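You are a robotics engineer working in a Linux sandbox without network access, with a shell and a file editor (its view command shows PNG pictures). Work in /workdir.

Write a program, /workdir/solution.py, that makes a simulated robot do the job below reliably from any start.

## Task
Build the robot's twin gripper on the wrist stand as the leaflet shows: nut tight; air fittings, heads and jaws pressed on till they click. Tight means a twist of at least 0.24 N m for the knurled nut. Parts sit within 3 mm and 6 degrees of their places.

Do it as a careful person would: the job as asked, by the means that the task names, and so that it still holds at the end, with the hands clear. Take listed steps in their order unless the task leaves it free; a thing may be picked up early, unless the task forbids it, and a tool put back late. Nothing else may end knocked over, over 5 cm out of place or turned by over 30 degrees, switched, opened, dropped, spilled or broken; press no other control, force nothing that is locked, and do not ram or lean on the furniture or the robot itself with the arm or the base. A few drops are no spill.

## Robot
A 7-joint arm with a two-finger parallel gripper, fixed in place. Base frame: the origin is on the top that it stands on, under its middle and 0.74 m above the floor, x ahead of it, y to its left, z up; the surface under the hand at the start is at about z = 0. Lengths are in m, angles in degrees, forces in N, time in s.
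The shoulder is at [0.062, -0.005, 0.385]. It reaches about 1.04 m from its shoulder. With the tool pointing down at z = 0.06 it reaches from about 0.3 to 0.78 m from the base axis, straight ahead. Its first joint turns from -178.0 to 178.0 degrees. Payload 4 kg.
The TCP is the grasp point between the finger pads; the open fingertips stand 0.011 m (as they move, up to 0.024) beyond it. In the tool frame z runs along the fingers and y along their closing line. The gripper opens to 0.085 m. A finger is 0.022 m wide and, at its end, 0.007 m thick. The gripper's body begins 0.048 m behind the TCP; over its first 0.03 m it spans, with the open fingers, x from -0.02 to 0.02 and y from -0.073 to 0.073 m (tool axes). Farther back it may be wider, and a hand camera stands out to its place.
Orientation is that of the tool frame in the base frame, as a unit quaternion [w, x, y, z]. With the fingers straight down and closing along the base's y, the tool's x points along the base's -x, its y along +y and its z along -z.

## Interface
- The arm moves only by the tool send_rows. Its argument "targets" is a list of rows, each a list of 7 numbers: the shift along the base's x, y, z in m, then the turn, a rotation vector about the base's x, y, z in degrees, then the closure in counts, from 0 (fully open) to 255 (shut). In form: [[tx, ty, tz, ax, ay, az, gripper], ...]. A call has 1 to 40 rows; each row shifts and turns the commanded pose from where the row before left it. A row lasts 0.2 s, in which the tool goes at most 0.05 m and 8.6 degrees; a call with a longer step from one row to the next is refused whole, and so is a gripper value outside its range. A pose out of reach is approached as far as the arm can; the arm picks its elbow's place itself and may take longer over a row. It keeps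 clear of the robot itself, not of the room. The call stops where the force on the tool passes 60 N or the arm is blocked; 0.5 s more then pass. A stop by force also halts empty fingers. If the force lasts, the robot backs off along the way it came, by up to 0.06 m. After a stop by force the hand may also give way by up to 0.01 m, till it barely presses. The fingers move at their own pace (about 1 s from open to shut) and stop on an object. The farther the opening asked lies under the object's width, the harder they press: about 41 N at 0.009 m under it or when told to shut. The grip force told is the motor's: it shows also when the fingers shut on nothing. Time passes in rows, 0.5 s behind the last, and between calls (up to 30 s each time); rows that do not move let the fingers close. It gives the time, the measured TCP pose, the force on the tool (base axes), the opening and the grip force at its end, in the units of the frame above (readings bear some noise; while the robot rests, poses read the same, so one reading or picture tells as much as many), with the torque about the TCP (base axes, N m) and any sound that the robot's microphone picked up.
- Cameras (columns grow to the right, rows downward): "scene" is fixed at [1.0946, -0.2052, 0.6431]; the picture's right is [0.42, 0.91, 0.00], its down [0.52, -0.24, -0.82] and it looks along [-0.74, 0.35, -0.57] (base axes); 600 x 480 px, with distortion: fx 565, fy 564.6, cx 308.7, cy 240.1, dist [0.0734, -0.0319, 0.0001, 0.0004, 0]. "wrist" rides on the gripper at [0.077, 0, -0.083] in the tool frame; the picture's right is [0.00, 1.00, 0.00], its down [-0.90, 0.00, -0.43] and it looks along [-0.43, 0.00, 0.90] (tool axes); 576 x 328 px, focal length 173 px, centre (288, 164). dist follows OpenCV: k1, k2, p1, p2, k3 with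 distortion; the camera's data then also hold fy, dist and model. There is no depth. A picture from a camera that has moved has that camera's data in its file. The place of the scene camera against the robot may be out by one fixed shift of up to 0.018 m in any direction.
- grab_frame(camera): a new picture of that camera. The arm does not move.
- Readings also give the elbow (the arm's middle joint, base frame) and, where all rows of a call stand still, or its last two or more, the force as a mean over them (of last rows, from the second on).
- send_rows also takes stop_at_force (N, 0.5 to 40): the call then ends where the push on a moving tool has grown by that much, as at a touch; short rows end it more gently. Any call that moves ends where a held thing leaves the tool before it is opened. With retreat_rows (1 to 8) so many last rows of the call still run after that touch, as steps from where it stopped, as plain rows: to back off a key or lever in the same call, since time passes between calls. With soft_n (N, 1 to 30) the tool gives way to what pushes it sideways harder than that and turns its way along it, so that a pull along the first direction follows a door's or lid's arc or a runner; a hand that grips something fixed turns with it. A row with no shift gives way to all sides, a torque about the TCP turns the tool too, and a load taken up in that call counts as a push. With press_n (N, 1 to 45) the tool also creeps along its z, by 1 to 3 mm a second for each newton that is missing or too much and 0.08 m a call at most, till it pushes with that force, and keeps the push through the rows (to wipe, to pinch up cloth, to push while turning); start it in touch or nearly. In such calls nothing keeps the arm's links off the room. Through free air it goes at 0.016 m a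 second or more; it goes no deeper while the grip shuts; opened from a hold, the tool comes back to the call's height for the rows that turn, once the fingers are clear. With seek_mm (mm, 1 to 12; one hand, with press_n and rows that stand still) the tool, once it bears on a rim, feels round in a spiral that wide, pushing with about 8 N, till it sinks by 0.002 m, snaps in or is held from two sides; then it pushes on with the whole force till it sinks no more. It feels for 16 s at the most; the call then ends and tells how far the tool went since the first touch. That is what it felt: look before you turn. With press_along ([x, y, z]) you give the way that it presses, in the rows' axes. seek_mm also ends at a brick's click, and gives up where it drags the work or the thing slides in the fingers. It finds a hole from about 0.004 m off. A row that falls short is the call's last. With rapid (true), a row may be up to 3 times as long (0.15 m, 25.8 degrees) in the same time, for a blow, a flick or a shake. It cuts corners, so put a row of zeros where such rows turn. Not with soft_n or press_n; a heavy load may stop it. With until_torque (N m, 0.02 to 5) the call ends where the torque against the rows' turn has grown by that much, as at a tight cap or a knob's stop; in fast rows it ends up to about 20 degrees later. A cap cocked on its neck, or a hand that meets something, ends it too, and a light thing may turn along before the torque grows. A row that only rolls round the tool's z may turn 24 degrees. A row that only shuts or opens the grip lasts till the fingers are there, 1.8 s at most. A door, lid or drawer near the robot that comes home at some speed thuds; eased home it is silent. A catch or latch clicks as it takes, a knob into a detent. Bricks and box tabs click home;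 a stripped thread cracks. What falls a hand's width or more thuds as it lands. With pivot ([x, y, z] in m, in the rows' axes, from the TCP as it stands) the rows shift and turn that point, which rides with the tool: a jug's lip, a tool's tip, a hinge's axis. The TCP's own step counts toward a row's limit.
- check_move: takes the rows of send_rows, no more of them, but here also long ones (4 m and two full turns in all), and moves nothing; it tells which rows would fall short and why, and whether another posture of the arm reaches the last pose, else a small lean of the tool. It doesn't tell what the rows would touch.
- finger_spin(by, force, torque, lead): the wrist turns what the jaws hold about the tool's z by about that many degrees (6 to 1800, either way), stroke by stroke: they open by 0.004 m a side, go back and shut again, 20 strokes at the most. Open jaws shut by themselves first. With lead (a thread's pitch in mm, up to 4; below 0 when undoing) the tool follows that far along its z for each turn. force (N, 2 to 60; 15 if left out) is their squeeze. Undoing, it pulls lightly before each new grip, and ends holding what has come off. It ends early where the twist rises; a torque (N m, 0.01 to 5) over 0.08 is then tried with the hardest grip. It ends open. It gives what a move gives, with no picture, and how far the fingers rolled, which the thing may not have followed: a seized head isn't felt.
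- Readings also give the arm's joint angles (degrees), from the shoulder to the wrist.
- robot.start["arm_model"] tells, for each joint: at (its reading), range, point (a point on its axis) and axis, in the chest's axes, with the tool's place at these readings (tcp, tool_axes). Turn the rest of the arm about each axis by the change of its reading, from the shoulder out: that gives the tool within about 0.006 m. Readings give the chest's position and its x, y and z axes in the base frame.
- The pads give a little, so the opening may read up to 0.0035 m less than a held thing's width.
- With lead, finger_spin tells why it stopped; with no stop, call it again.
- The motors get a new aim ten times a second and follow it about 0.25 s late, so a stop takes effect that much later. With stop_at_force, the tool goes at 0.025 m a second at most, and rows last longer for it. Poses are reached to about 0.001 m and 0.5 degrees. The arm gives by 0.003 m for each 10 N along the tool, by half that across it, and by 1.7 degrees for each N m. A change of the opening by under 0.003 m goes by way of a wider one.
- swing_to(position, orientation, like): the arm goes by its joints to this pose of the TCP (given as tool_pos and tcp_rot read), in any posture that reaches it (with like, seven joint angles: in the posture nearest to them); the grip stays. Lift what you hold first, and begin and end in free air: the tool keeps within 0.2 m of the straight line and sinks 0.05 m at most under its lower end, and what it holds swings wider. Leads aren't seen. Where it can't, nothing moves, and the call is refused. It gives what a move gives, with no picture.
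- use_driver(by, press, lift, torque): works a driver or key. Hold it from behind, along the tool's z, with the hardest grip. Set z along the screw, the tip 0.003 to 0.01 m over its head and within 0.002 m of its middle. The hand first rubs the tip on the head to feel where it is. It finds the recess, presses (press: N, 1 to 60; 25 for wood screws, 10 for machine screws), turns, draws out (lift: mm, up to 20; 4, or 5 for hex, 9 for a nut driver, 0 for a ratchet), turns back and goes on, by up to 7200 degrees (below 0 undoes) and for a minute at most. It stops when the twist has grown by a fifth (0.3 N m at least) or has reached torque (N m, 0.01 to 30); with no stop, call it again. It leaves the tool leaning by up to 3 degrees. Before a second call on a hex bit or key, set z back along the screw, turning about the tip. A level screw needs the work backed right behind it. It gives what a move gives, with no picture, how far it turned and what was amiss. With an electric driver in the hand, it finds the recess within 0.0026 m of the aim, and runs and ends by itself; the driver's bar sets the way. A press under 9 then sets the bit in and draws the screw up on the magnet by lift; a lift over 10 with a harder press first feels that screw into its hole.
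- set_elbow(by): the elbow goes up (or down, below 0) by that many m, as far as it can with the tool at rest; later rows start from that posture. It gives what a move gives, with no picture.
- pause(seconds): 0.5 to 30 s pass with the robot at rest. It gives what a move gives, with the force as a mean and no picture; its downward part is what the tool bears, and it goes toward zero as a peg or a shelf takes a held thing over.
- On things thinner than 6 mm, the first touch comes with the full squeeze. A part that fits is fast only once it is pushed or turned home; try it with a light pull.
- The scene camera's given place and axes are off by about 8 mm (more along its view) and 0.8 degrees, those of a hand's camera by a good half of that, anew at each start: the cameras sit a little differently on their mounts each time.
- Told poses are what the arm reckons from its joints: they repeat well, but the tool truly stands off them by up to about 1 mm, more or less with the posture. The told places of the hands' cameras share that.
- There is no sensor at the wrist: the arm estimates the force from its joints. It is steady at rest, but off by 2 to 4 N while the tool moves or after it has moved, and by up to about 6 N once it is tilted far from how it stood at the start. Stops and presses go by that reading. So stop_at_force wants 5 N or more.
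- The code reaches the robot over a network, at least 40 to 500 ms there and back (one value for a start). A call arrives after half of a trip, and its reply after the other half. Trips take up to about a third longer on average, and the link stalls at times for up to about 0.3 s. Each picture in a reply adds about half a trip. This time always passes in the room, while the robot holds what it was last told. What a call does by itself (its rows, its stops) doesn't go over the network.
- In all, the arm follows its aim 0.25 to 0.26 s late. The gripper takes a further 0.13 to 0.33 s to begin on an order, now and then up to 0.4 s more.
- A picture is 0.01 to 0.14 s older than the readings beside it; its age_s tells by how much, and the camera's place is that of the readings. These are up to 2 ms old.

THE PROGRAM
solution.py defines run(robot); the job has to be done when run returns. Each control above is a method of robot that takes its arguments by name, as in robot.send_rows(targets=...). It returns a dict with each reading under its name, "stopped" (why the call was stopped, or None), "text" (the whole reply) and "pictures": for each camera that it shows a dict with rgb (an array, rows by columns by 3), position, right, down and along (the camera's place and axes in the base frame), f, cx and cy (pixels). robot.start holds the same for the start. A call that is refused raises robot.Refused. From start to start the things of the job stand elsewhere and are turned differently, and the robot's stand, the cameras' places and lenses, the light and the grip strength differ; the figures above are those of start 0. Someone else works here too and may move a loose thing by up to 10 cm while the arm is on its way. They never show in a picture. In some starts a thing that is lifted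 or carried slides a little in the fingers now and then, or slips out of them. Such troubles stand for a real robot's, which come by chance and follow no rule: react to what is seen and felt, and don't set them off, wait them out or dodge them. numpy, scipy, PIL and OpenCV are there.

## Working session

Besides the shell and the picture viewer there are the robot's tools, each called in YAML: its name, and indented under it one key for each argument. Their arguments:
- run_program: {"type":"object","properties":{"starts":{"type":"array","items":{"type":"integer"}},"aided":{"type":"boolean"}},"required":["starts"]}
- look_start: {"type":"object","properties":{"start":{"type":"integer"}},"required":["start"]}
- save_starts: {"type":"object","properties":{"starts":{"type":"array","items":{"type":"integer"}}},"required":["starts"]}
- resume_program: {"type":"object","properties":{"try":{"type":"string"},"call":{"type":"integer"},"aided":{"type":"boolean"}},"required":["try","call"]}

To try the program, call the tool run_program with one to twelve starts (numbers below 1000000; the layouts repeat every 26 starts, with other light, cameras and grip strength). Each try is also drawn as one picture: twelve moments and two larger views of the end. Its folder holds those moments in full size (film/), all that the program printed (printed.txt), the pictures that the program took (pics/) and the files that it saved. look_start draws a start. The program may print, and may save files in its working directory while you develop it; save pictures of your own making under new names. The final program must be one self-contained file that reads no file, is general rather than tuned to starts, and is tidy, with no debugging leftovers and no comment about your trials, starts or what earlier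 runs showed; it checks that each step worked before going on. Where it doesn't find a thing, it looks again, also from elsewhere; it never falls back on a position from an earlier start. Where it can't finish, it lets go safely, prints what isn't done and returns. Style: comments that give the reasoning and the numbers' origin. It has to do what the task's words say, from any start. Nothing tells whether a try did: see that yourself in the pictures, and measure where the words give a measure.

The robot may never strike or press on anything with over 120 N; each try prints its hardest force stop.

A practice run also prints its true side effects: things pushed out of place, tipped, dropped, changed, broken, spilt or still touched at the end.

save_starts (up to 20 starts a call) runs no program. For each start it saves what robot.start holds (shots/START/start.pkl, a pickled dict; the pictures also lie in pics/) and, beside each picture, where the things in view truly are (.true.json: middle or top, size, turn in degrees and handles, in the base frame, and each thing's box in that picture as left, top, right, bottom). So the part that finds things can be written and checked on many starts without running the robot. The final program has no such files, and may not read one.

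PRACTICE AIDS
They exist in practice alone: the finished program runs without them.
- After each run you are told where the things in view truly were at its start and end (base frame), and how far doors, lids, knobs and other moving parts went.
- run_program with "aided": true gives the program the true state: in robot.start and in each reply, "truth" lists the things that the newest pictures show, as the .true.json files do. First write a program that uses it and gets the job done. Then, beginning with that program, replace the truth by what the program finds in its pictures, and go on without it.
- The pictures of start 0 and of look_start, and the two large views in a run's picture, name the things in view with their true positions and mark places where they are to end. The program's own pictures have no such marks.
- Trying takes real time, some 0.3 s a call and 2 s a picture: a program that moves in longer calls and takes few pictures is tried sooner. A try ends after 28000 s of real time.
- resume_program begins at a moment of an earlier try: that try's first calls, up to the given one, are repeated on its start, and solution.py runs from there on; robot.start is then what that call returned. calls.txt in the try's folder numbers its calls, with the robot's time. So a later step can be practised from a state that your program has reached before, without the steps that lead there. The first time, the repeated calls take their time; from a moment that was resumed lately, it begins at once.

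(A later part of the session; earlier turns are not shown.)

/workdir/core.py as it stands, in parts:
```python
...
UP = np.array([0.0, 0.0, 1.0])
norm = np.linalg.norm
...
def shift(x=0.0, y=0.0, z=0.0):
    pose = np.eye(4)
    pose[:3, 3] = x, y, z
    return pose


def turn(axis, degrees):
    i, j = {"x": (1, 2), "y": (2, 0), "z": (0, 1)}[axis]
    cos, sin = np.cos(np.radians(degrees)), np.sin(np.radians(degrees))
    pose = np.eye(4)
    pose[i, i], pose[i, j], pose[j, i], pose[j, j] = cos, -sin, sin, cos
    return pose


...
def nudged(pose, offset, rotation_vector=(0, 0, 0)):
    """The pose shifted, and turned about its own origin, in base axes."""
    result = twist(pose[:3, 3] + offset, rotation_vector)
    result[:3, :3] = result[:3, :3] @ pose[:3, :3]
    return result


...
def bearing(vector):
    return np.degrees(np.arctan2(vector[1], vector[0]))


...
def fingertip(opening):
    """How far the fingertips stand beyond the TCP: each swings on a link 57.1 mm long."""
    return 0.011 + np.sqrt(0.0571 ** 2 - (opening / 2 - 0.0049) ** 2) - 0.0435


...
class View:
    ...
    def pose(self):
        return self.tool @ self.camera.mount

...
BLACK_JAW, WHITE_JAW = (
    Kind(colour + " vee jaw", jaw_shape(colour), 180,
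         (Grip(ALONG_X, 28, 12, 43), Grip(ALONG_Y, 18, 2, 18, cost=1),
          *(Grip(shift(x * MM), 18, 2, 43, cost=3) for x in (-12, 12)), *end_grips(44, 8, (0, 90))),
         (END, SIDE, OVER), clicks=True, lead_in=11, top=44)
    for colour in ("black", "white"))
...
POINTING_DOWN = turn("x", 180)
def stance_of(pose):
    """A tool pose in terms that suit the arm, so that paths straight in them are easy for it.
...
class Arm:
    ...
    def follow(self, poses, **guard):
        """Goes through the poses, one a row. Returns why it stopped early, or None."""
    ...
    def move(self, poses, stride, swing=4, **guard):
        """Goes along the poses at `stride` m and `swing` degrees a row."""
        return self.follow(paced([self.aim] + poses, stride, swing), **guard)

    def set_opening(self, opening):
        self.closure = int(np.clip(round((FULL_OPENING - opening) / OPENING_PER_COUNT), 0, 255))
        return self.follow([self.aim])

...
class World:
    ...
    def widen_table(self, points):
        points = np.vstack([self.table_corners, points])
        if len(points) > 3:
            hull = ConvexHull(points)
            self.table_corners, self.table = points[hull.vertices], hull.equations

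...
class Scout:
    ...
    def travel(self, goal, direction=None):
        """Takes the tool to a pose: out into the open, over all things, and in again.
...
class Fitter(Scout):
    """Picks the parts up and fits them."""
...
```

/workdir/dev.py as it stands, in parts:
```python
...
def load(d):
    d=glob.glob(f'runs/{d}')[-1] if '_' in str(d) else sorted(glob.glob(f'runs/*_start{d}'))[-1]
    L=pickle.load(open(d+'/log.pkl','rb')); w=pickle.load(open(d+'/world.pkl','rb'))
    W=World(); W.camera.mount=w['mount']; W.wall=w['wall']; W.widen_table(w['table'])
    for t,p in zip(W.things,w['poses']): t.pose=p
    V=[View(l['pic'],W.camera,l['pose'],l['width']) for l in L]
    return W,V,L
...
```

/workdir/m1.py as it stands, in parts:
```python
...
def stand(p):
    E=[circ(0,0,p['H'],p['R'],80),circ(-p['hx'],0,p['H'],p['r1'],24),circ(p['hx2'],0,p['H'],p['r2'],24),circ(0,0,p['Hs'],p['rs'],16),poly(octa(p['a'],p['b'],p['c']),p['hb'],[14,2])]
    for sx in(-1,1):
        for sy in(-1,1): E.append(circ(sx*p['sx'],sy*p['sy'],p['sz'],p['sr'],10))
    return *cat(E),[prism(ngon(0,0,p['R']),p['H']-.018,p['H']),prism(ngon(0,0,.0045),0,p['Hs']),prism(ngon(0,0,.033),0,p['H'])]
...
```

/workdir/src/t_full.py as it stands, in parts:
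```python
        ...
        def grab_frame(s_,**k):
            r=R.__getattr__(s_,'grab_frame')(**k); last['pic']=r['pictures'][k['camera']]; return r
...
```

```bash
cd /workdir; python - <<'E'
import pickle
for n in (158,162,165,160):
    L=pickle.load(open(f'runs/021_start{n}/log.pkl','rb'))
    print('==',n)
    for i,v in enumerate(L):
        ts=[t for t in v['truth'] or [] if 'head' in t['name'] and t['centre'][2]>0.09 and t['centre'][2]<.11]
        if ts: print(i,v['call'],[(t['name'][:3],t['centre'],t['foot_top_z'],t['tilt'],t['yaw']) for t in ts])
print([t for t in L[-1]['truth'] if 'head' in t['name']][0])
E
sed -n 90,113p runs/021_start160/log.txt | cut -c1-220; cat src/t_snap.py; cat runs/018_start144/printed.txt | cut -c1-150 | head -80
```

```text
== 158
59 298 [('blu', [0.231, 0.246, 0.1], [0.072, 0.127], 0, 0.0)]
60 304 [('blu', [0.231, 0.246, 0.1], [0.072, 0.127], 0, 0.0)]
61 308 [('blu', [0.231, 0.246, 0.1], [0.072, 0.127], 0, 0.0)]
62 313 [('blu', [0.231, 0.246, 0.1], [0.072, 0.127], 0, 0.0)]
63 319 [('blu', [0.231, 0.246, 0.1], [0.072, 0.127], 0, 0.0), ('ora', [0.369, 0.245, 0.1], [0.072, 0.127], 0, -180.0)]
64 324 [('blu', [0.231, 0.246, 0.1], [0.072, 0.127], 0, 0.0), ('ora', [0.369, 0.245, 0.1], [0.072, 0.127], 0, -180.0)]
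65 328 [('blu', [0.231, 0.246, 0.1], [0.072, 0.127], 0, 0.0), ('ora', [0.369, 0.245, 0.1], [0.072, 0.127], 0, -180.0)]
66 335 [('blu', [0.231, 0.246, 0.1], [0.072, 0.127], 0, 0.0), ('ora', [0.369, 0.245, 0.1], [0.072, 0.127], 0, -180.0)]
67 344 [('blu', [0.231, 0.246, 0.1], [0.072, 0.127], 0, 0.0), ('ora', [0.369, 0.245, 0.1], [0.072, 0.127], 0, -180.0)]
68 347 [('blu', [0.231, 0.246, 0.1], [0.072, 0.127], 0, 0.0), ('ora', [0.369, 0.245, 0.1], [0.072, 0.127], 0, -180.0)]
69 351 [('blu', [0.231, 0.246, 0.1], [0.072, 0.127], 0, 0.0), ('ora', [0.369, 0.245, 0.1], [0.072, 0.127], 0, -180.0)]
70 355 [('blu', [0.231, 0.246, 0.1], [0.072, 0.127], 0, 0.0), ('ora', [0.369, 0.245, 0.1], [0.072, 0.127], 0, -180.0)]
71 371 [('blu', [0.231, 0.246, 0.1], [0.072, 0.127], 0, 0.0), ('ora', [0.369, 0.245, 0.1], [0.072, 0.127], 0, -180.0)]
72 375 [('blu', [0.231, 0.246, 0.1], [0.072, 0.127], 0, 0.0), ('ora', [0.369, 0.245, 0.1], [0.072, 0.127], 0, -180.0)]
73 379 [('blu', [0.231, 0.246, 0.1], [0.072, 0.127], 0, 0.0), ('ora', [0.369, 0.245, 0.1], [0.072, 0.127], 0, -180.0)]
74 385 [('blu', [0.231, 0.246, 0.1], [0.072, 0.127], 0, 0.0), ('ora', [0.369, 0.245, 0.1], [0.072, 0.127], 0, -180.0)]
75 389 [('blu', [0.231, 0.246, 0.1], [0.072, 0.127], 0, 0.0), ('ora', [0.369, 0.245, 0.1], [0.072, 0.127], 0, -180.0)]
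76 393 [('blu', [0.231, 0.246, 0.1], [0.072, 0.127], 0, 0.0), ('ora', [0.369, 0.245, 0.1], [0.072, 0.127], 0, -180.0)]
77 398 [('blu', [0.231, 0.246, 0.1], [0.072, 0.127], 0, 0.0), ('ora', [0.369, 0.245, 0.1], [0.072, 0.127], 0, -180.0)]
78 404 [('blu', [0.231, 0.246, 0.1], [0.072, 0.127], 0, 0.0), ('ora', [0.369, 0.245, 0.1], [0.072, 0.127], 0, -180.0)]
== 162
39 187 [('blu', [0.408, -0.061, 0.1], [0.072, 0.127], 0, -45.0)]
40 190 [('blu', [0.408, -0.061, 0.1], [0.072, 0.127], 0, -45.0)]
41 194 [('blu', [0.408, -0.061, 0.1], [0.072, 0.127], 0, -45.0)]
42 200 [('blu', [0.408, -0.061, 0.1], [0.072, 0.127], 0, -45.0)]
43 207 [('blu', [0.408, -0.061, 0.1], [0.072, 0.127], 0, -45.0), ('ora', [0.506, -0.158, 0.1], [0.072, 0.127], 0, 135.0)]
44 211 [('blu', [0.408, -0.061, 0.1], [0.072, 0.127], 0, -45.0), ('ora', [0.506, -0.158, 0.1], [0.072, 0.127], 0, 135.0)]
45 215 [('blu', [0.408, -0.061, 0.1], [0.072, 0.127], 0, -45.0), ('ora', [0.506, -0.158, 0.1], [0.072, 0.127], 0, 135.0)]
46 218 [('blu', [0.408, -0.061, 0.1], [0.072, 0.127], 0, -45.0), ('ora', [0.506, -0.158, 0.1], [0.072, 0.127], 0, 135.0)]
47 224 [('blu', [0.408, -0.061, 0.1], [0.072, 0.127], 0, -45.0), ('ora', [0.506, -0.158, 0.1], [0.072, 0.127], 0, 135.0)]
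48 228 [('blu', [0.408, -0.061, 0.1], [0.072, 0.127], 0, -45.0), ('ora', [0.506, -0.158, 0.1], [0.072, 0.127], 0, 135.0)]
49 232 [('blu', [0.408, -0.061, 0.1], [0.072, 0.127], 0, -45.0), ('ora', [0.506, -0.158, 0.1], [0.072, 0.127], 0, 135.0)]
50 235 [('blu', [0.408, -0.061, 0.1], [0.072, 0.127], 0, -45.0), ('ora', [0.506, -0.158, 0.1], [0.072, 0.127], 0, 135.0)]
51 241 [('blu', [0.408, -0.061, 0.1], [0.072, 0.127], 0, -45.0), ('ora', [0.506, -0.158, 0.1], [0.072, 0.127], 0, 135.0)]
52 246 [('blu', [0.408, -0.061, 0.1], [0.072, 0.127], 0, -45.0), ('ora', [0.506, -0.158, 0.1], [0.072, 0.127], 0, 135.0)]
53 250 [('blu', [0.408, -0.061, 0.1], [0.072, 0.127], 0, -45.0), ('ora', [0.506, -0.158, 0.1], [0.072, 0.127], 0, 135.0)]
54 257 [('blu', [0.408, -0.061, 0.1], [0.072, 0.127], 0, -45.0), ('ora', [0.506, -0.158, 0.1], [0.072, 0.127], 0, 135.0)]
55 280 [('blu', [0.408, -0.061, 0.1], [0.072, 0.127], 0, -45.0), ('ora', [0.505, -0.158, 0.1], [0.072, 0.127], 0, 135.0)]
56 284 [('blu', [0.408, -0.061, 0.1], [0.072, 0.127], 0, -45.0), ('ora', [0.505, -0.158, 0.1], [0.072, 0.127], 0, 135.0)]
57 288 [('blu', [0.408, -0.061, 0.1], [0.072, 0.127], 0, -45.0), ('ora', [0.505, -0.158, 0.1], [0.072, 0.127], 0, 135.0)]
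58 294 [('blu', [0.408, -0.061, 0.1], [0.072, 0.127], 0, -45.0), ('ora', [0.505, -0.158, 0.1], [0.072, 0.127], 0, 135.0)]
== 165
45 213 [('blu', [0.363, 0.513, 0.1], [0.072, 0.127], 0, 46.0)]
46 217 [('blu', [0.363, 0.513, 0.1], [0.072, 0.127], 0, 46.0)]
47 221 [('blu', [0.363, 0.513, 0.1], [0.072, 0.127], 0, 46.0)]
48 228 [('blu', [0.363, 0.513, 0.1], [0.072, 0.127], 0, 46.0)]
49 234 [('blu', [0.363, 0.513, 0.1], [0.072, 0.127], 0, 46.0), ('ora', [0.266, 0.415, 0.1], [0.072, 0.127], 0, -135.0)]
50 238 [('blu', [0.363, 0.513, 0.1], [0.072, 0.127], 0, 46.0), ('ora', [0.266, 0.415, 0.1], [0.072, 0.127], 0, -135.0)]
51 242 [('blu', [0.363, 0.513, 0.1], [0.072, 0.127], 0, 46.0), ('ora', [0.266, 0.415, 0.1], [0.072, 0.127], 0, -135.0)]
52 245 [('blu', [0.363, 0.513, 0.1], [0.072, 0.127], 0, 46.0), ('ora', [0.266, 0.415, 0.1], [0.072, 0.127], 0, -135.0)]
53 251 [('blu', [0.363, 0.513, 0.1], [0.072, 0.127], 0, 46.0), ('ora', [0.266, 0.415, 0.1], [0.072, 0.127], 0, -135.0)]
54 256 [('blu', [0.363, 0.513, 0.1], [0.072, 0.127], 0, 46.0), ('ora', [0.266, 0.415, 0.1], [0.072, 0.127], 0, -135.0)]
55 260 [('blu', [0.363, 0.513, 0.1], [0.072, 0.127], 0, 46.0), ('ora', [0.266, 0.415, 0.1], [0.072, 0.127], 0, -135.0)]
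56 266 [('blu', [0.363, 0.513, 0.1], [0.072, 0.127], 0, 46.0), ('ora', [0.266, 0.415, 0.1], [0.072, 0.127], 0, -135.0)]
57 272 [('blu', [0.363, 0.513, 0.1], [0.072, 0.127], 0, 46.0), ('ora', [0.266, 0.415, 0.1], [0.072, 0.127], 0, -135.0)]
58 277 [('blu', [0.363, 0.513, 0.1], [0.072, 0.127], 0, 46.0), ('ora', [0.266, 0.415, 0.1], [0.072, 0.127], 0, -135.0)]
59 281 [('blu', [0.363, 0.513, 0.1], [0.072, 0.127], 0, 46.0), ('ora', [0.266, 0.415, 0.1], [0.072, 0.127], 0, -135.0)]
60 285 [('blu', [0.363, 0.513, 0.1], [0.072, 0.127], 0, 46.0), ('ora', [0.266, 0.415, 0.1], [0.072, 0.127], 0, -135.0)]
61 302 [('blu', [0.363, 0.513, 0.1], [0.072, 0.127], 0, 46.0), ('ora', [0.266, 0.415, 0.1], [0.072, 0.127], 0, -135.0)]
62 306 [('blu', [0.363, 0.513, 0.1], [0.072, 0.127], 0, 46.0), ('ora', [0.266, 0.415, 0.1], [0.072, 0.127], 0, -135.0)]
63 309 [('blu', [0.363, 0.513, 0.1], [0.072, 0.127], 0, 46.0), ('ora', [0.266, 0.415, 0.1], [0.072, 0.127], 0, -135.0)]
64 315 [('blu', [0.363, 0.513, 0.1], [0.072, 0.127], 0, 46.0), ('ora', [0.266, 0.415, 0.1], [0.072, 0.127], 0, -135.0)]
== 160
45 220 [('blu', [0.408, -0.06, 0.1], [0.072, 0.127], 0, -46.0)]
46 225 [('blu', [0.408, -0.06, 0.1], [0.072, 0.127], 0, -46.0)]
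47 229 [('blu', [0.408, -0.06, 0.1], [0.072, 0.127], 0, -46.0)]
48 237 [('blu', [0.408, -0.06, 0.1], [0.072, 0.127], 0, -46.0)]
49 252 [('blu', [0.408, -0.06, 0.1], [0.072, 0.127], 0, -46.0)]
50 256 [('blu', [0.408, -0.06, 0.1], [0.072, 0.127], 0, -46.0)]
51 261 [('blu', [0.408, -0.06, 0.1], [0.072, 0.127], 0, -46.0)]
52 263 [('blu', [0.408, -0.06, 0.1], [0.072, 0.127], 0, -46.0)]
53 269 [('blu', [0.408, -0.06, 0.1], [0.072, 0.127], 0, -46.0)]
54 274 [('blu', [0.408, -0.06, 0.1], [0.072, 0.127], 0, -46.0)]
55 284 [('blu', [0.408, -0.06, 0.1], [0.072, 0.127], 0, -46.0)]
56 288 [('blu', [0.408, -0.06, 0.1], [0.072, 0.127], 0, -46.0)]
57 292 [('blu', [0.408, -0.06, 0.1], [0.072, 0.127], 0, -46.0)]
58 298 [('blu', [0.408, -0.06, 0.1], [0.072, 0.127], 0, -46.0), ('ora', [0.505, -0.159, 0.1], [0.072, 0.127], 0, 134.0)]
59 303 [('blu', [0.408, -0.06, 0.1], [0.072, 0.127], 0, -46.0), ('ora', [0.505, -0.159, 0.1], [0.072, 0.127], 0, 134.0)]
60 307 [('blu', [0.408, -0.06, 0.1], [0.072, 0.127], 0, -46.0), ('ora', [0.505, -0.159, 0.1], [0.072, 0.127], 0, 134.0)]
61 311 [('blu', [0.408, -0.06, 0.1], [0.072, 0.127], 0, -46.0), ('ora', [0.505, -0.159, 0.1], [0.072, 0.127], 0, 134.0)]
62 317 [('blu', [0.408, -0.06, 0.1], [0.072, 0.127], 0, -46.0), ('ora', [0.505, -0.159, 0.1], [0.072, 0.127], 0, 134.0)]
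63 321 [('blu', [0.408, -0.06, 0.1], [0.072, 0.127], 0, -46.0), ('ora', [0.505, -0.159, 0.1], [0.072, 0.127], 0, 134.0)]
64 325 [('blu', [0.408, -0.06, 0.1], [0.072, 0.127], 0, -46.0), ('ora', [0.505, -0.159, 0.1], [0.072, 0.127], 0, 134.0)]
65 328 [('blu', [0.408, -0.06, 0.1], [0.072, 0.127], 0, -46.0), ('ora', [0.505, -0.159, 0.1], [0.072, 0.127], 0, 134.0)]
66 334 [('blu', [0.408, -0.06, 0.1], [0.072, 0.127], 0, -46.0), ('ora', [0.505, -0.159, 0.1], [0.072, 0.127], 0, 134.0)]
67 339 [('blu', [0.408, -0.06, 0.1], [0.072, 0.127], 0, -46.0), ('ora', [0.505, -0.159, 0.1], [0.072, 0.127], 0, 134.0)]
68 343 [('blu', [0.408, -0.06, 0.1], [0.072, 0.127], 0, -46.0), ('ora', [0.505, -0.159, 0.1], [0.072, 0.127], 0, 134.0)]
69 349 [('blu', [0.408, -0.06, 0.1], [0.072, 0.127], 0, -46.0), ('ora', [0.505, -0.159, 0.1], [0.072, 0.127], 0, 134.0)]
70 355 [('blu', [0.408, -0.06, 0.1], [0.072, 0.127], 0, -46.0), ('ora', [0.505, -0.159, 0.1], [0.072, 0.127], 0, 134.0)]
71 361 [('blu', [0.408, -0.06, 0.1], [0.072, 0.127], 0, -46.0), ('ora', [0.505, -0.159, 0.1], [0.072, 0.127], 0, 134.0)]
72 365 [('blu', [0.408, -0.06, 0.1], [0.072, 0.127], 0, -46.0), ('ora', [0.505, -0.159, 0.1], [0.072, 0.127], 0, 134.0)]
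73 370 [('blu', [0.408, -0.06, 0.1], [0.072, 0.127], 0, -46.0), ('ora', [0.505, -0.159, 0.1], [0.072, 0.127], 0, 134.0)]
74 376 [('blu', [0.408, -0.06, 0.1], [0.072, 0.127], 0, -46.0), ('ora', [0.505, -0.159, 0.1], [0.072, 0.127], 0, 134.0)]
{'name': 'blue gripper head', 'centre': [0.408, -0.06, 0.1], 'size': [0.042, 0.084, 0.055], 'yaw': -46.0, 'tilt': 0, 'foot_top_z': [0.072, 0.127]}
[217 633s] push [-0.4 -0.5  0.5] aim [ 0.  0. -4.] F [-1.3 -1.7 12.6] snap 42.0
[220 637s] height v45 [ 0.5 -0.5 -1.2] 0.72 err (array([-0.5, -0.8, -0.5]), 0.9)
[220 637s] STEP orange gripper head cpu 58
[225 648s] confirm v46 orange gripper head [ 793.  -467.6    0.1] moved [-2.2  0.5  0. ] err (array([-0.2, -0.1, -0.5]), 0.4) cost 19.3 lean 35 spin 27 seat False w64.3 off0 pitch 0
[228 656s] closed 64.0 None F [-0.4  0.9 -0.1]
[229 656s] grasped v47 [-0.2 -1.1 -0.3] 0.71 err (array([-0.3, -0.2, -0.2]), -0.4)
[237 674s] held v48 [ 0.6 -0.6  0.9] 0.65  [ 3.3 -0.4  0.6] 0.71 err (array([0.3, 0.6, 1.9]), -0.1)
[239 679s]   * send_rows {'stop_at_force': 8} stopped in row 10: the force on the tool changed by as much as was asked; the commanded pose now lies on the row's line, as far along as the tool got None
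[239 679s] push [ 0.4 -0.1  2.5] aim [0.  0.  2.5] F [-1.5  0.  -2.9] snap 64.0
[252 702s] confirm v49 orange gripper head [ 340.  -240.     0.1] moved [ 0.3 -0.   0. ] err (array([ 0.3, -0. , -0.5]), -0.0) cost 2.4 lean 5 spin -28 seat True w42 off0 pitch 0
[255 710s] closed 42.0 None F [-0.2 -0.1  2.1]
[256 710s] grasped v50 [ 0.1  0.2 -0.1] 0.64 err (array([ 0.5,  0.3, -0.6]), -0.2)
[257 714s]   * send_rows {} stopped in row 10: the held thing left the tool; the commanded pose is now the measured one None
[258 715s] PRINT Trying again: the orange gripper head slipped out of the fingers.
[274 743s] recovered v54 orange gripper head 0 (array([ 347.9, -238.7,    0.1]), 'up', [0.0, 0.0, 1.0], 'flat', np.True_, 'err', (array([ 0.9,  0.3, -0.5]), 0.3)) cpu 64
[284 760s] confirm v55 orange gripper head [ 347.9 -238.7    0.1] moved [-0.1  0.2  0. ] err (array([ 0.8,  0.5, -0.5]), 0.0) cost 2.3 lean 5 spin -22 seat True w42 off0 pitch 0
[287 768s] closed 42.0 None F [-0.1  1.4  0.7]
[288 768s] grasped v56 [ 0.2  0.  -0.1] 0.64 err (array([ 0.1, -0.4, -0.7]), -0.2)
[292 778s] held v57 [ 0.2  0.2 -0.4] 0.71  [ 0.3  0.3 -0.4] 0.73 err (array([-0.1,  0. , -0.5]), -0.1)
[292 778s] seat v57 [ 0.  -0.   0.1 -0.4] 0.82 held err (array([-0.1,  0. , -0.5]), -0.1)
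[293 780s] push [-0.2  0.2 12.6] aim [ 0.  0. 13.] F [ 0.   0.7 -1.5]  42.0
[294 783s] push [-0.4  0.   2.9] aim [0. 0. 3.] F [ 1.  -2.  -1.8]  42.0
[295 785s]   * send_rows {} None snap
[295 785s] push [ 0.2 -0.6 -0.1] aim [ 0.  0. -4.] F [-1.7 -1.4  7.7] snap 42.0


def run(robot):
    np.set_printoptions(precision=1,suppress=True,linewidth=200)
    arm=Arm(robot); arm.closure=255
    def go(p,**k):
        arm.sounds=''
        path=[arm.aim,p,p,p,p]
        rows=[[*map(float,np.concatenate(step_between(a,b))),arm.closure] for a,b in zip(path,path[1:])]
        r=robot.send_rows(targets=rows,**k); arm.note(r); arm.aim=p
        if r['stopped']: print('STOP',r['stopped'])
        return r
    def show(tag,r):
        o,w=step_between(P0,arm.pose); a,aw=step_between(P0,arm.aim)
        print(tag,'aim %.1f'%(a[2]*1000),'pose',o*1000,'F',np.array(r['mean force']),arm.sounds)
    P0=arm.pose.copy()
    arm.aim=nudged(P0,[0,0,-0.0015])
    for z in (4,8,14,20,14,8): show('free',go(nudged(P0,UP*z*MM)))
    for k in range(2):
        z=4
        while z>-5:
            r=go(nudged(P0,UP*z*MM)); show('down',r); z-=0.5
            if arm.sounds: break
        while z<6:
            z+=0.5; r=go(nudged(P0,UP*z*MM)); show('up',r)
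            if arm.sounds: break
    for d in (-2,-4,-3,-2,-4):
        go(nudged(P0,UP*4*MM)); show('press',go(nudged(P0,UP*d*MM)))
        arm.sounds=''; arm.set_opening(0.021); print('open',arm.sounds,step_between(P0,arm.pose)[0]*1000)
        go(nudged(P0,UP*-1*MM))
        arm.sounds=''; arm.set_opening(0); print('shut',arm.sounds,step_between(P0,arm.pose)[0]*1000)
        show('pull',go(nudged(P0,UP*4*MM)))
free aim 4.0 pose [ 0.6 -0.3  4.9] F [-1.9 -0.1  0.6] pop
free aim 8.0 pose [ 0.5 -0.6  8.4] F [-0.2 -0.3  0.6] 
free aim 14.0 pose [ 0.6 -0.1 14.4] F [-0.4  0.3  0.4] 
free aim 20.0 pose [ 0.4 -0.3 20.4] F [ 0.5 -0.1 -0.4] 
free aim 14.0 pose [ 0.6  0.  15. ] F [-0.4 -0.2  2.5] 
free aim 8.0 pose [ 0.3 -0.7  8.8] F [0.  0.1 1.8] 
down aim 4.0 pose [ 0.3 -0.5  4.6] F [-0.1  0.5  2.2] 
down aim 3.5 pose [ 0.4 -0.5  4.6] F [-0.8  0.6  1.8] 
down aim 3.0 pose [ 0.2 -0.6  3.4] F [-0.9  0.1  1.5] 
down aim 2.5 pose [ 0.2 -0.6  3.4] F [-0.7 -0.   1.1] 
down aim 2.0 pose [ 0.5 -0.5  2.1] F [-0.5  0.3  2.2] 
down aim 1.5 pose [ 0.5 -0.4  2.2] F [-0.7  0.7  1.9] 
down aim 1.0 pose [ 0.5 -0.4  2.2] F [-0.8  0.7  1.8] 
down aim 0.5 pose [ 0.3 -0.4  1.3] F [ 0.3 -0.3  1.4] 
down aim 0.0 pose [ 0.3 -0.4  1.3] F [ 0.5 -0.2  1.3] 
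down aim -0.5 pose [ 0.4 -0.3  1.1] F [ 0.  -0.1  3.7] 
down aim -1.0 pose [ 0.4 -0.3  1. ] F [ 0.2 -0.3  3.6] 
down aim -1.5 pose [-0.2 -0.3 -0.1] F [-0.9  0.2  4.2] snap
up aim -1.5 pose [-0.2 -0.3 -0.1] F [-1.7  0.2  4.3] 
up aim -1.0 pose [-0.2 -0.3 -0.1] F [-1.9  1.   2.1] 
up aim -0.5 pose [-0.2 -0.3 -0.1] F [-2.3  1.   2.1] 
up aim 0.0 pose [-0.2 -0.3 -0.1] F [-2.8  1.3 -0.1] 
up aim 0.5 pose [-0.1 -0.3 -0.1] F [-2.3  0.9 -1.2] 
up aim 1.0 pose [ 0.4 -0.5  2. ] F [-3.1  1.1  1.3] pop
down aim 4.0 pose [ 0.3 -0.5  5. ] F [-1.2  1.1  0.7] 
down aim 3.5 pose [ 0.1 -0.3  3.9] F [-0.4 -0.4  1.2] 
down aim 3.0 pose [ 0.1 -0.3  3.9] F [-0.3 -0.4  1.5] 
down aim 2.5 pose [ 0.1 -0.5  2.7] F [-0.6 -0.4  0.8] 
down aim 2.0 pose [ 0.1 -0.5  2.7] F [-0.8 -0.7  0.6] 
down aim 1.5 pose [ 0.1 -0.5  2.7] F [-0.5 -0.5  0.7] 
down aim 1.0 pose [ 0.1 -0.5  1.7] F [-0.5  0.8  2.9] 
down aim 0.5 pose [ 0.2 -0.5  1.7] F [-0.4  0.5  2.6] 
down aim 0.0 pose [ 0.  -0.4  1.1] F [-1.1  0.2  3. ] 
down aim -0.5 pose [ 0.  -0.5  1.1] F [-1.1  0.2  3.4] 
down aim -1.0 pose [ 0.  -0.4  1. ] F [-1.5 -0.1  4.8] 
down aim -1.5 pose [-0.2 -0.2 -0.1] F [-1.8 -0.5  5.1] snap
up aim -1.5 pose [-0.2 -0.2 -0.1] F [-2.1 -0.6  4.9] 
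up aim -1.0 pose [-0.2 -0.2 -0.1] F [-3.   0.2  2.9] 
up aim -0.5 pose [-0.2 -0.2 -0.1] F [-3.7  0.2  2.7] 
up aim 0.0 pose [-0.2 -0.2 -0.1] F [-3.2  1.3  0.9] 
up aim 0.5 pose [-0.2 -0.2 -0.1] F [-3.2  1.4  1.1] 
up aim 1.0 pose [-0.2 -0.2 -0.1] F [-2.6  1.8 -0.7] 
up aim 1.5 pose [-0.2 -0.2 -0.1] F [-2.5  1.9 -0.7] 
up aim 2.0 pose [ 0.4 -0.4  2.7] F [-2.7  1.1 -0.3] pop
press aim -2.0 pose [-0.2 -0.1  0. ] F [-2.5 -1.6  5. ] snap
open  [ 0.7 -0.4 -1.3]
shut  [ 0.9 -0.6  0. ]
pull aim 4.0 pose [ 0.8 -0.5  4.8] F [-0.5  0.3  0.3] pop
press aim -4.0 pose [ 0.9 -0.5 -0.3] F [-1.4 -2.1  7.7] snap
open  [ 0.8 -0.6 -0.4]
shut  [ 0.9 -0.5 -0.4]
pull aim 4.0 pose [ 0.7 -0.6  4.4] F [-1.  -0.2  1.3] pop
press aim -3.0 pose [ 0.7 -0.5 -0.4] F [-0.8 -0.9  4.6] snap
open  [ 0.7 -0.4 -2.7]
shut  [ 0.7 -0.4 -0.6]
pull aim 4.0 pose [ 0.6 -0.5  4. ] F [-0.2 -0.5  0.4] pop
press aim -2.0 pose [ 0.8 -0.4 -0.6] F [-0.8 -1.2  4.7] snap
open pop [ 0.5 -0.5 -1.6]
shut snap [ 0.7 -0.3 -0.7]
pull aim 4.0 pose [ 0.8 -0.4  4.1] F [-0.1  0.2  1.1] pop
press aim -4.0 pose [ 0.8 -0.3 -0.8] F [-0.6 -0.3  7. ] snap
open  [ 0.7 -0.3 -0.8]
shut  [ 0.5 -0.2  0.2]
pull aim 4.0 pose [0.7 0.  4.7] F [-0.2 -0.  -0.3] pop
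```

```bash
cd /workdir; cat > src/t_pull2.py <<'E'
import pickle, glob
def run(robot):
    s=Fitter(robot); W=s.world; arm=s.arm
    np.set_printoptions(precision=1,suppress=True,linewidth=200)
    c=min((pickle.load(open(f,'rb')) for f in glob.glob('/workdir/runs/021_*/world.pkl')),key=lambda c:norm((c['aim']-arm.pose)[:3,3]))
    W.camera.mount=c['mount']; W.wall=c['wall']; W.widen_table(c['table']); arm.closure=c['closure']; arm.aim=c['aim']
    for t,p,q in zip(W.things,c['poses'],c['seated']): t.pose=p; t.seated=t.done=q
    def tr(name):
        r=robot.grab_frame(camera='wrist'); return [(t['name'][:3],[round(z*1000) for z in t['foot_top_z']],t['tilt']) for t in r['truth'] if t['name'] in name]
    def go(tag,k,truth=False):
        arm.sounds=''; arm.follow([nudged(tool,UP*k*.001)]*2); print('  ',tag,k,round((arm.pose-tool)[2,3]*1000,1),'F',arm.force,arm.sounds,tr(names) if truth else '')
    head,jaw=W.parts[7],BLACK_JAW
    names=(head.kind.name,jaw.name)
    def tool_at(z):
        tools=[shift(*head.pose[:2,3],z)@POINTING_DOWN@turn('z',side-bearing(W.stand.pose[:,0])) for side in (90,270)]
        return min(tools,key=lambda t:abs(stance_of(t)[5]))
    arm.set_opening(0); tool=tool_at(.106+fingertip(0))
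    s.travel(nudged(tool,UP*.075),UP); print(arm.move([nudged(tool,UP*.003)],.004,stop_at_force=8))
    for k in (2,0,-2,-4,-7,-10,-4,0,3): go('rail',k)
    arm.move([nudged(tool,UP*.04)],.004); arm.set_opening(.052)
    tool=tool_at(.093+fingertip(.042)); print(arm.move([tool],.003,stop_at_force=8)); arm.sounds=''
    arm.set_opening(0); print('closed',round(arm.opening*1000,1),arm.sounds,arm.force,tr(names))
    for k in (-2,-4,-8,0): go('dn',k)
    for top in (5,8,14):
        for k in range(1,top+1): go('up',k,k==top)
        for k in [*range(top-2,2,-2),2,1,0,-1,-2,-3,-4,-6,0]: go('dn',k,k==-6)
    for k in range(1,6): go('up',k)
    for k in (0,-4): go('dn',k)
    arm.sounds=''; arm.set_opening(.052); arm.move([nudged(tool,UP*.07)],.004); print('  open',arm.sounds,tr(names))
E
grep -n "DEBUG" src/[0-9]*.py | head -5; cat build.sh; ./build.sh src/t_pull2.py
```

```text
src/50_world.py:282:        DEBUG(thing, pose, agreement, judged, share, in_sight, spill, self.overlap(thing, pose))
src/50_world.py:403:def DEBUG(*a): pass
src/70_scout.py:142:        DEBUG("calibrated", share)
src/70_scout.py:224:            DEBUG("recovered", part, attempt)
src/80_fitter.py:33:        DEBUG("confirm", part, planned_at, plan)
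#!/bin/bash
# usage: build.sh [test-run-file]  -> solution.py ; always refreshes core.py
cd /workdir
cat src/[0-9]*.py > core.py
if [ -n "$1" ]; then cat core.py "$1" > solution.py; else cp core.py solution.py; fi
python -c "import ast;ast.parse(open('solution.py').read())"
```

resume_program:
  try: "021_start158"
  call: 433
  aided: true

```text
start 158: the program ran to its end; ended at 1137 s after 100 calls; force stops 0; side effects: none; picture: runs/023_start158/film.png
truly, at the start (base frame, m): thick dowel middle [0.72, 0.272, 0.016], turned -117.0 degrees; thin dowel middle [0.586, 0.487, 0.016], turned 24.0 degrees; carrier bar middle [-0.04, 0.402, 0.011], turned 142.0 degrees; thick washer middle [0.531, 0.123, 0.005], turned 126.0 degrees; knurled nut middle [0.204, 0.382, 0.011], turned -45.0 degrees; air fitting middle [0.498, 0.189, 0.019], turned 176.0 degrees; air fitting middle [0.435, 0.198, 0.019], turned -63.0 degrees; blue gripper head middle [0.155, 0.13, 0.028], turned 39.0 degrees; black vee jaw middle [0.202, 0.294, 0.022], turned -64.0 degrees; black vee jaw middle [0.134, 0.311, 0.022], turned -18.0 degrees; orange gripper head middle [0.326, 0.078, 0.028], turned 19.0 degrees; white vee jaw middle [0.394, 0.329, 0.022], turned 129.0 degrees; white vee jaw middle [0.738, 0.207, 0.022], turned -108.0 degrees; leaflet middle [0.32, 0.53, 0.133], turned -1.0 degrees; dowel holder middle [0.57, 0.35, 0.008], turned 0.0 degrees
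truly, at the end (base frame, m): thick dowel middle [0.269, 0.245, 0.063], turned -89.0 degrees; thin dowel middle [0.331, 0.245, 0.063], turned 54.0 degrees; carrier bar middle [0.3, 0.245, 0.071], turned 0.0 degrees; thick washer middle [0.3, 0.245, 0.077], turned 161.0 degrees; knurled nut middle [0.3, 0.245, 0.093], turned -75.0 degrees; air fitting middle [0.187, 0.246, 0.081], turned -140.0 degrees; air fitting middle [0.413, 0.245, 0.081], turned -48.0 degrees; blue gripper head middle [0.231, 0.246, 0.101], turned 0.0 degrees; black vee jaw middle [0.231, 0.218, 0.139], turned 0.0 degrees; black vee jaw middle [0.231, 0.274, 0.139], turned 0.0 degrees; orange gripper head middle [0.369, 0.245, 0.1], turned -180.0 degrees; white vee jaw middle [0.369, 0.217, 0.138], turned -180.0 degrees; white vee jaw middle [0.369, 0.273, 0.138], turned 0.0 degrees; leaflet middle [0.32, 0.53, 0.133], turned -1.0 degrees; dowel holder middle [0.57, 0.35, 0.008], turned 0.0 degrees
  0.3 -5.6]  
   dn -1 -0.8 F [ 1.3 -0.5 -5.6]  
   dn -2 -1.3 F [ 0.4  0.6 -4.1]  
   dn -3 -1.9 F [ 0.1  0.8 -2.5] snap 
   dn -4 -2.2 F [0.5 0.7 3.1]  
   dn -6 -2.3 F [ 0.2 -1.6  8.9]  [('blu', [72, 127], 0), ('bla', [116, 160], 0), ('bla', [116, 160], 0)]
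   dn 0 -2.2 F [ 1.5  1.  -7.1]  
   up 1 -2.2 F [ 0.7  1.8 -9.1]  
   up 2 -2.2 F [  0.8   2.7 -14.5]  
   up 3 -2.2 F [  1.8   2.3 -17.8]  
   up 4 2.3 F [-0.2  1.2 -7. ] pop 
   up 5 4.0 F [ 0.4  2.1 -6.7]  
   up 6 4.0 F [ 0.8  2.1 -6.3]  
   up 7 5.6 F [ 1.7  1.7 -6.2]  
   up 8 6.8 F [ 2.2  1.  -5.9]  [('blu', [81, 136], 0), ('bla', [125, 169], 0), ('bla', [125, 169], 0)]
   dn 6 4.5 F [ 1.6 -0.7 -6. ]  
   dn 4 2.6 F [ 0.7  0.4 -5.8]  
   dn 2 1.9 F [ 0.4  0.5 -6.6]  
   dn 1 1.0 F [ 0.3  0.2 -6.1]  
   dn 0 0.2 F [-0.5  0.7 -6.2]  
   dn -1 -0.5 F [-0.9  1.7 -7. ]  
   dn -2 -1.1 F [ 0.6  1.5 -5.1]  
   dn -3 -1.3 F [ 0.7  1.3 -1. ]  
   dn -4 -1.8 F [0.3 2.  0.7]  
   dn -6 -2.3 F [0.1 1.3 4.6] snap [('blu', [72, 127], 0), ('bla', [116, 160], 0), ('bla', [116, 160], 0)]
   dn 0 -2.3 F [  0.    3.6 -10.5]  
   up 1 1.1 F [ 1.2  2.2 -6.5] pop 
   up 2 2.3 F [ 0.3  1.  -7.4]  
   up 3 3.5 F [ 0.1  1.7 -5.4]  
   up 4 4.3 F [ 0.2  1.3 -5.9]  
   up 5 5.4 F [ 0.4  2.2 -7. ]  
   up 6 6.7 F [ 1.1  1.2 -6.9]  
   up 7 6.5 F [ 0.3  1.5 -7.3]  
   up 8 8.3 F [ 0.6  1.2 -6.8]  
   up 9 8.7 F [ 0.  -0.2 -6.8]  
   up 10 10.2 F [-0.2  1.4 -8. ]  
   up 11 11.5 F [ 0.8  1.3 -7.8]  
   up 12 12.6 F [ 0.1  1.  -7.4]  
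   up 13 12.5 F [ 0.2  1.  -6.9]  
   up 14 13.9 F [-0.9  1.  -7.4]  [('blu', [88, 143], 0), ('bla', [132, 176], 0), ('bla', [132, 176], 0)]
   dn 12 11.9 F [ 0.9  1.1 -7. ]  
   dn 10 10.3 F [ 1.1  1.  -7.4]  
   dn 8 8.1 F [ 0.8  2.1 -5.2]  
   dn 6 6.6 F [ 0.4  0.9 -5.6]  
   dn 4 4.4 F [ 0.9  0.5 -5.8]  
   dn 2 2.5 F [-0.2  1.6 -6.5]  
   dn 1 1.8 F [ 0.6  1.6 -6.5]  
   dn 0 0.2 F [ 0.3  1.1 -4.7]  
   dn -1 -0.7 F [ 0.2  1.  -5.6]  
   dn -2 -1.2 F [ 0.3  1.  -2.8]  
   dn -3 -1.1 F [0.1 0.8 0.6]  
   dn -4 -1.6 F [0.  0.8 2.5]  
   dn -6 -2.2 F [-0.4  0.8  6.1] snap [('blu', [72, 127], 0), ('bla', [116, 160], 0), ('bla', [116, 160], 0)]
   dn 0 -2.2 F [  0.6   2.8 -13.3]  
   up 1 -2.2 F [  0.7   2.7 -16.2]  
   up 2 2.1 F [ 1.1  0.4 -5.9] pop 
   up 3 3.4 F [ 0.3  0.7 -5.9]  
   up 4 3.9 F [ 0.8  2.2 -8.3]  
   up 5 5.4 F [ 1.2  1.  -5.5]  
   dn 0 0.4 F [-0.3  1.1 -5.8]  
   dn -4 -1.5 F [0.  0.5 2. ]  
  open  [('blu', [73, 128], 0), ('bla', [117, 161], 0), ('bla', [117, 161], 0)]
```

```bash
cd /workdir; head -32 runs/023_start158/printed.txt
```

```text
None
   rail 2 1.9 F [ 0.7  1.3 -0.8]  
   rail 0 1.9 F [0.6 0.  6. ] snap 
   rail -2 1.9 F [-0.2 -0.5 11.6]  
   rail -4 1.9 F [-0.5 -1.2 17.2]  
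   rail -7 1.9 F [-1.3 -2.2 25.3]  
   rail -10 1.9 F [-2.2 -3.1 33.4]  
   rail -4 1.9 F [-0.4 -1.3 16.8]  
   rail 0 1.9 F [0.6 0.3 5.9]  
   rail 3 3.0 F [0.1 2.1 0.2]  
None
closed 41.9  [0.3 1.8 0.1] [('blu', [72, 127], 0), ('bla', [116, 160], 0), ('bla', [116, 160], 0)]
   dn -2 -0.3 F [ 0.8 -1.8  4.6]  
   dn -4 -0.3 F [-0.2 -1.3 10.1]  
   dn -8 -2.4 F [-0.7 -1.2 16.5]  
   dn 0 -2.4 F [ 0.7  2.1 -6.9]  
   up 1 1.0 F [ 0.6  1.9 -0.4] pop 
   up 2 2.0 F [-0.5  0.8 -6.7]  
   up 3 3.4 F [-0.2  1.5 -5.5]  
   up 4 4.1 F [ 0.1  0.7 -7. ]  
   up 5 5.3 F [ 0.5  1.2 -5.8]  [('blu', [80, 135], 0), ('bla', [124, 168], 0), ('bla', [124, 168], 0)]
   dn 3 3.4 F [ 0.5  1.3 -5.9]  
   dn 2 2.4 F [ 0.6  0.4 -5.1]  
   dn 1 1.2 F [ 0.9  1.5 -5.9]  
   dn 0 0.3 F [ 1.1  0.3 -5.6]  
   dn -1 -0.8 F [ 1.3 -0.5 -5.6]  
   dn -2 -1.3 F [ 0.4  0.6 -4.1]  
   dn -3 -1.9 F [ 0.1  0.8 -2.5] snap 
   dn -4 -2.2 F [0.5 0.7 3.1]  
   dn -6 -2.3 F [ 0.2 -1.6  8.9]  [('blu', [72, 127], 0), ('bla', [116, 160], 0), ('bla', [116, 160], 0)]
   dn 0 -2.2 F [ 1.5  1.  -7.1]  
   up 1 -2.2 F [ 0.7  1.8 -9.1]  
```

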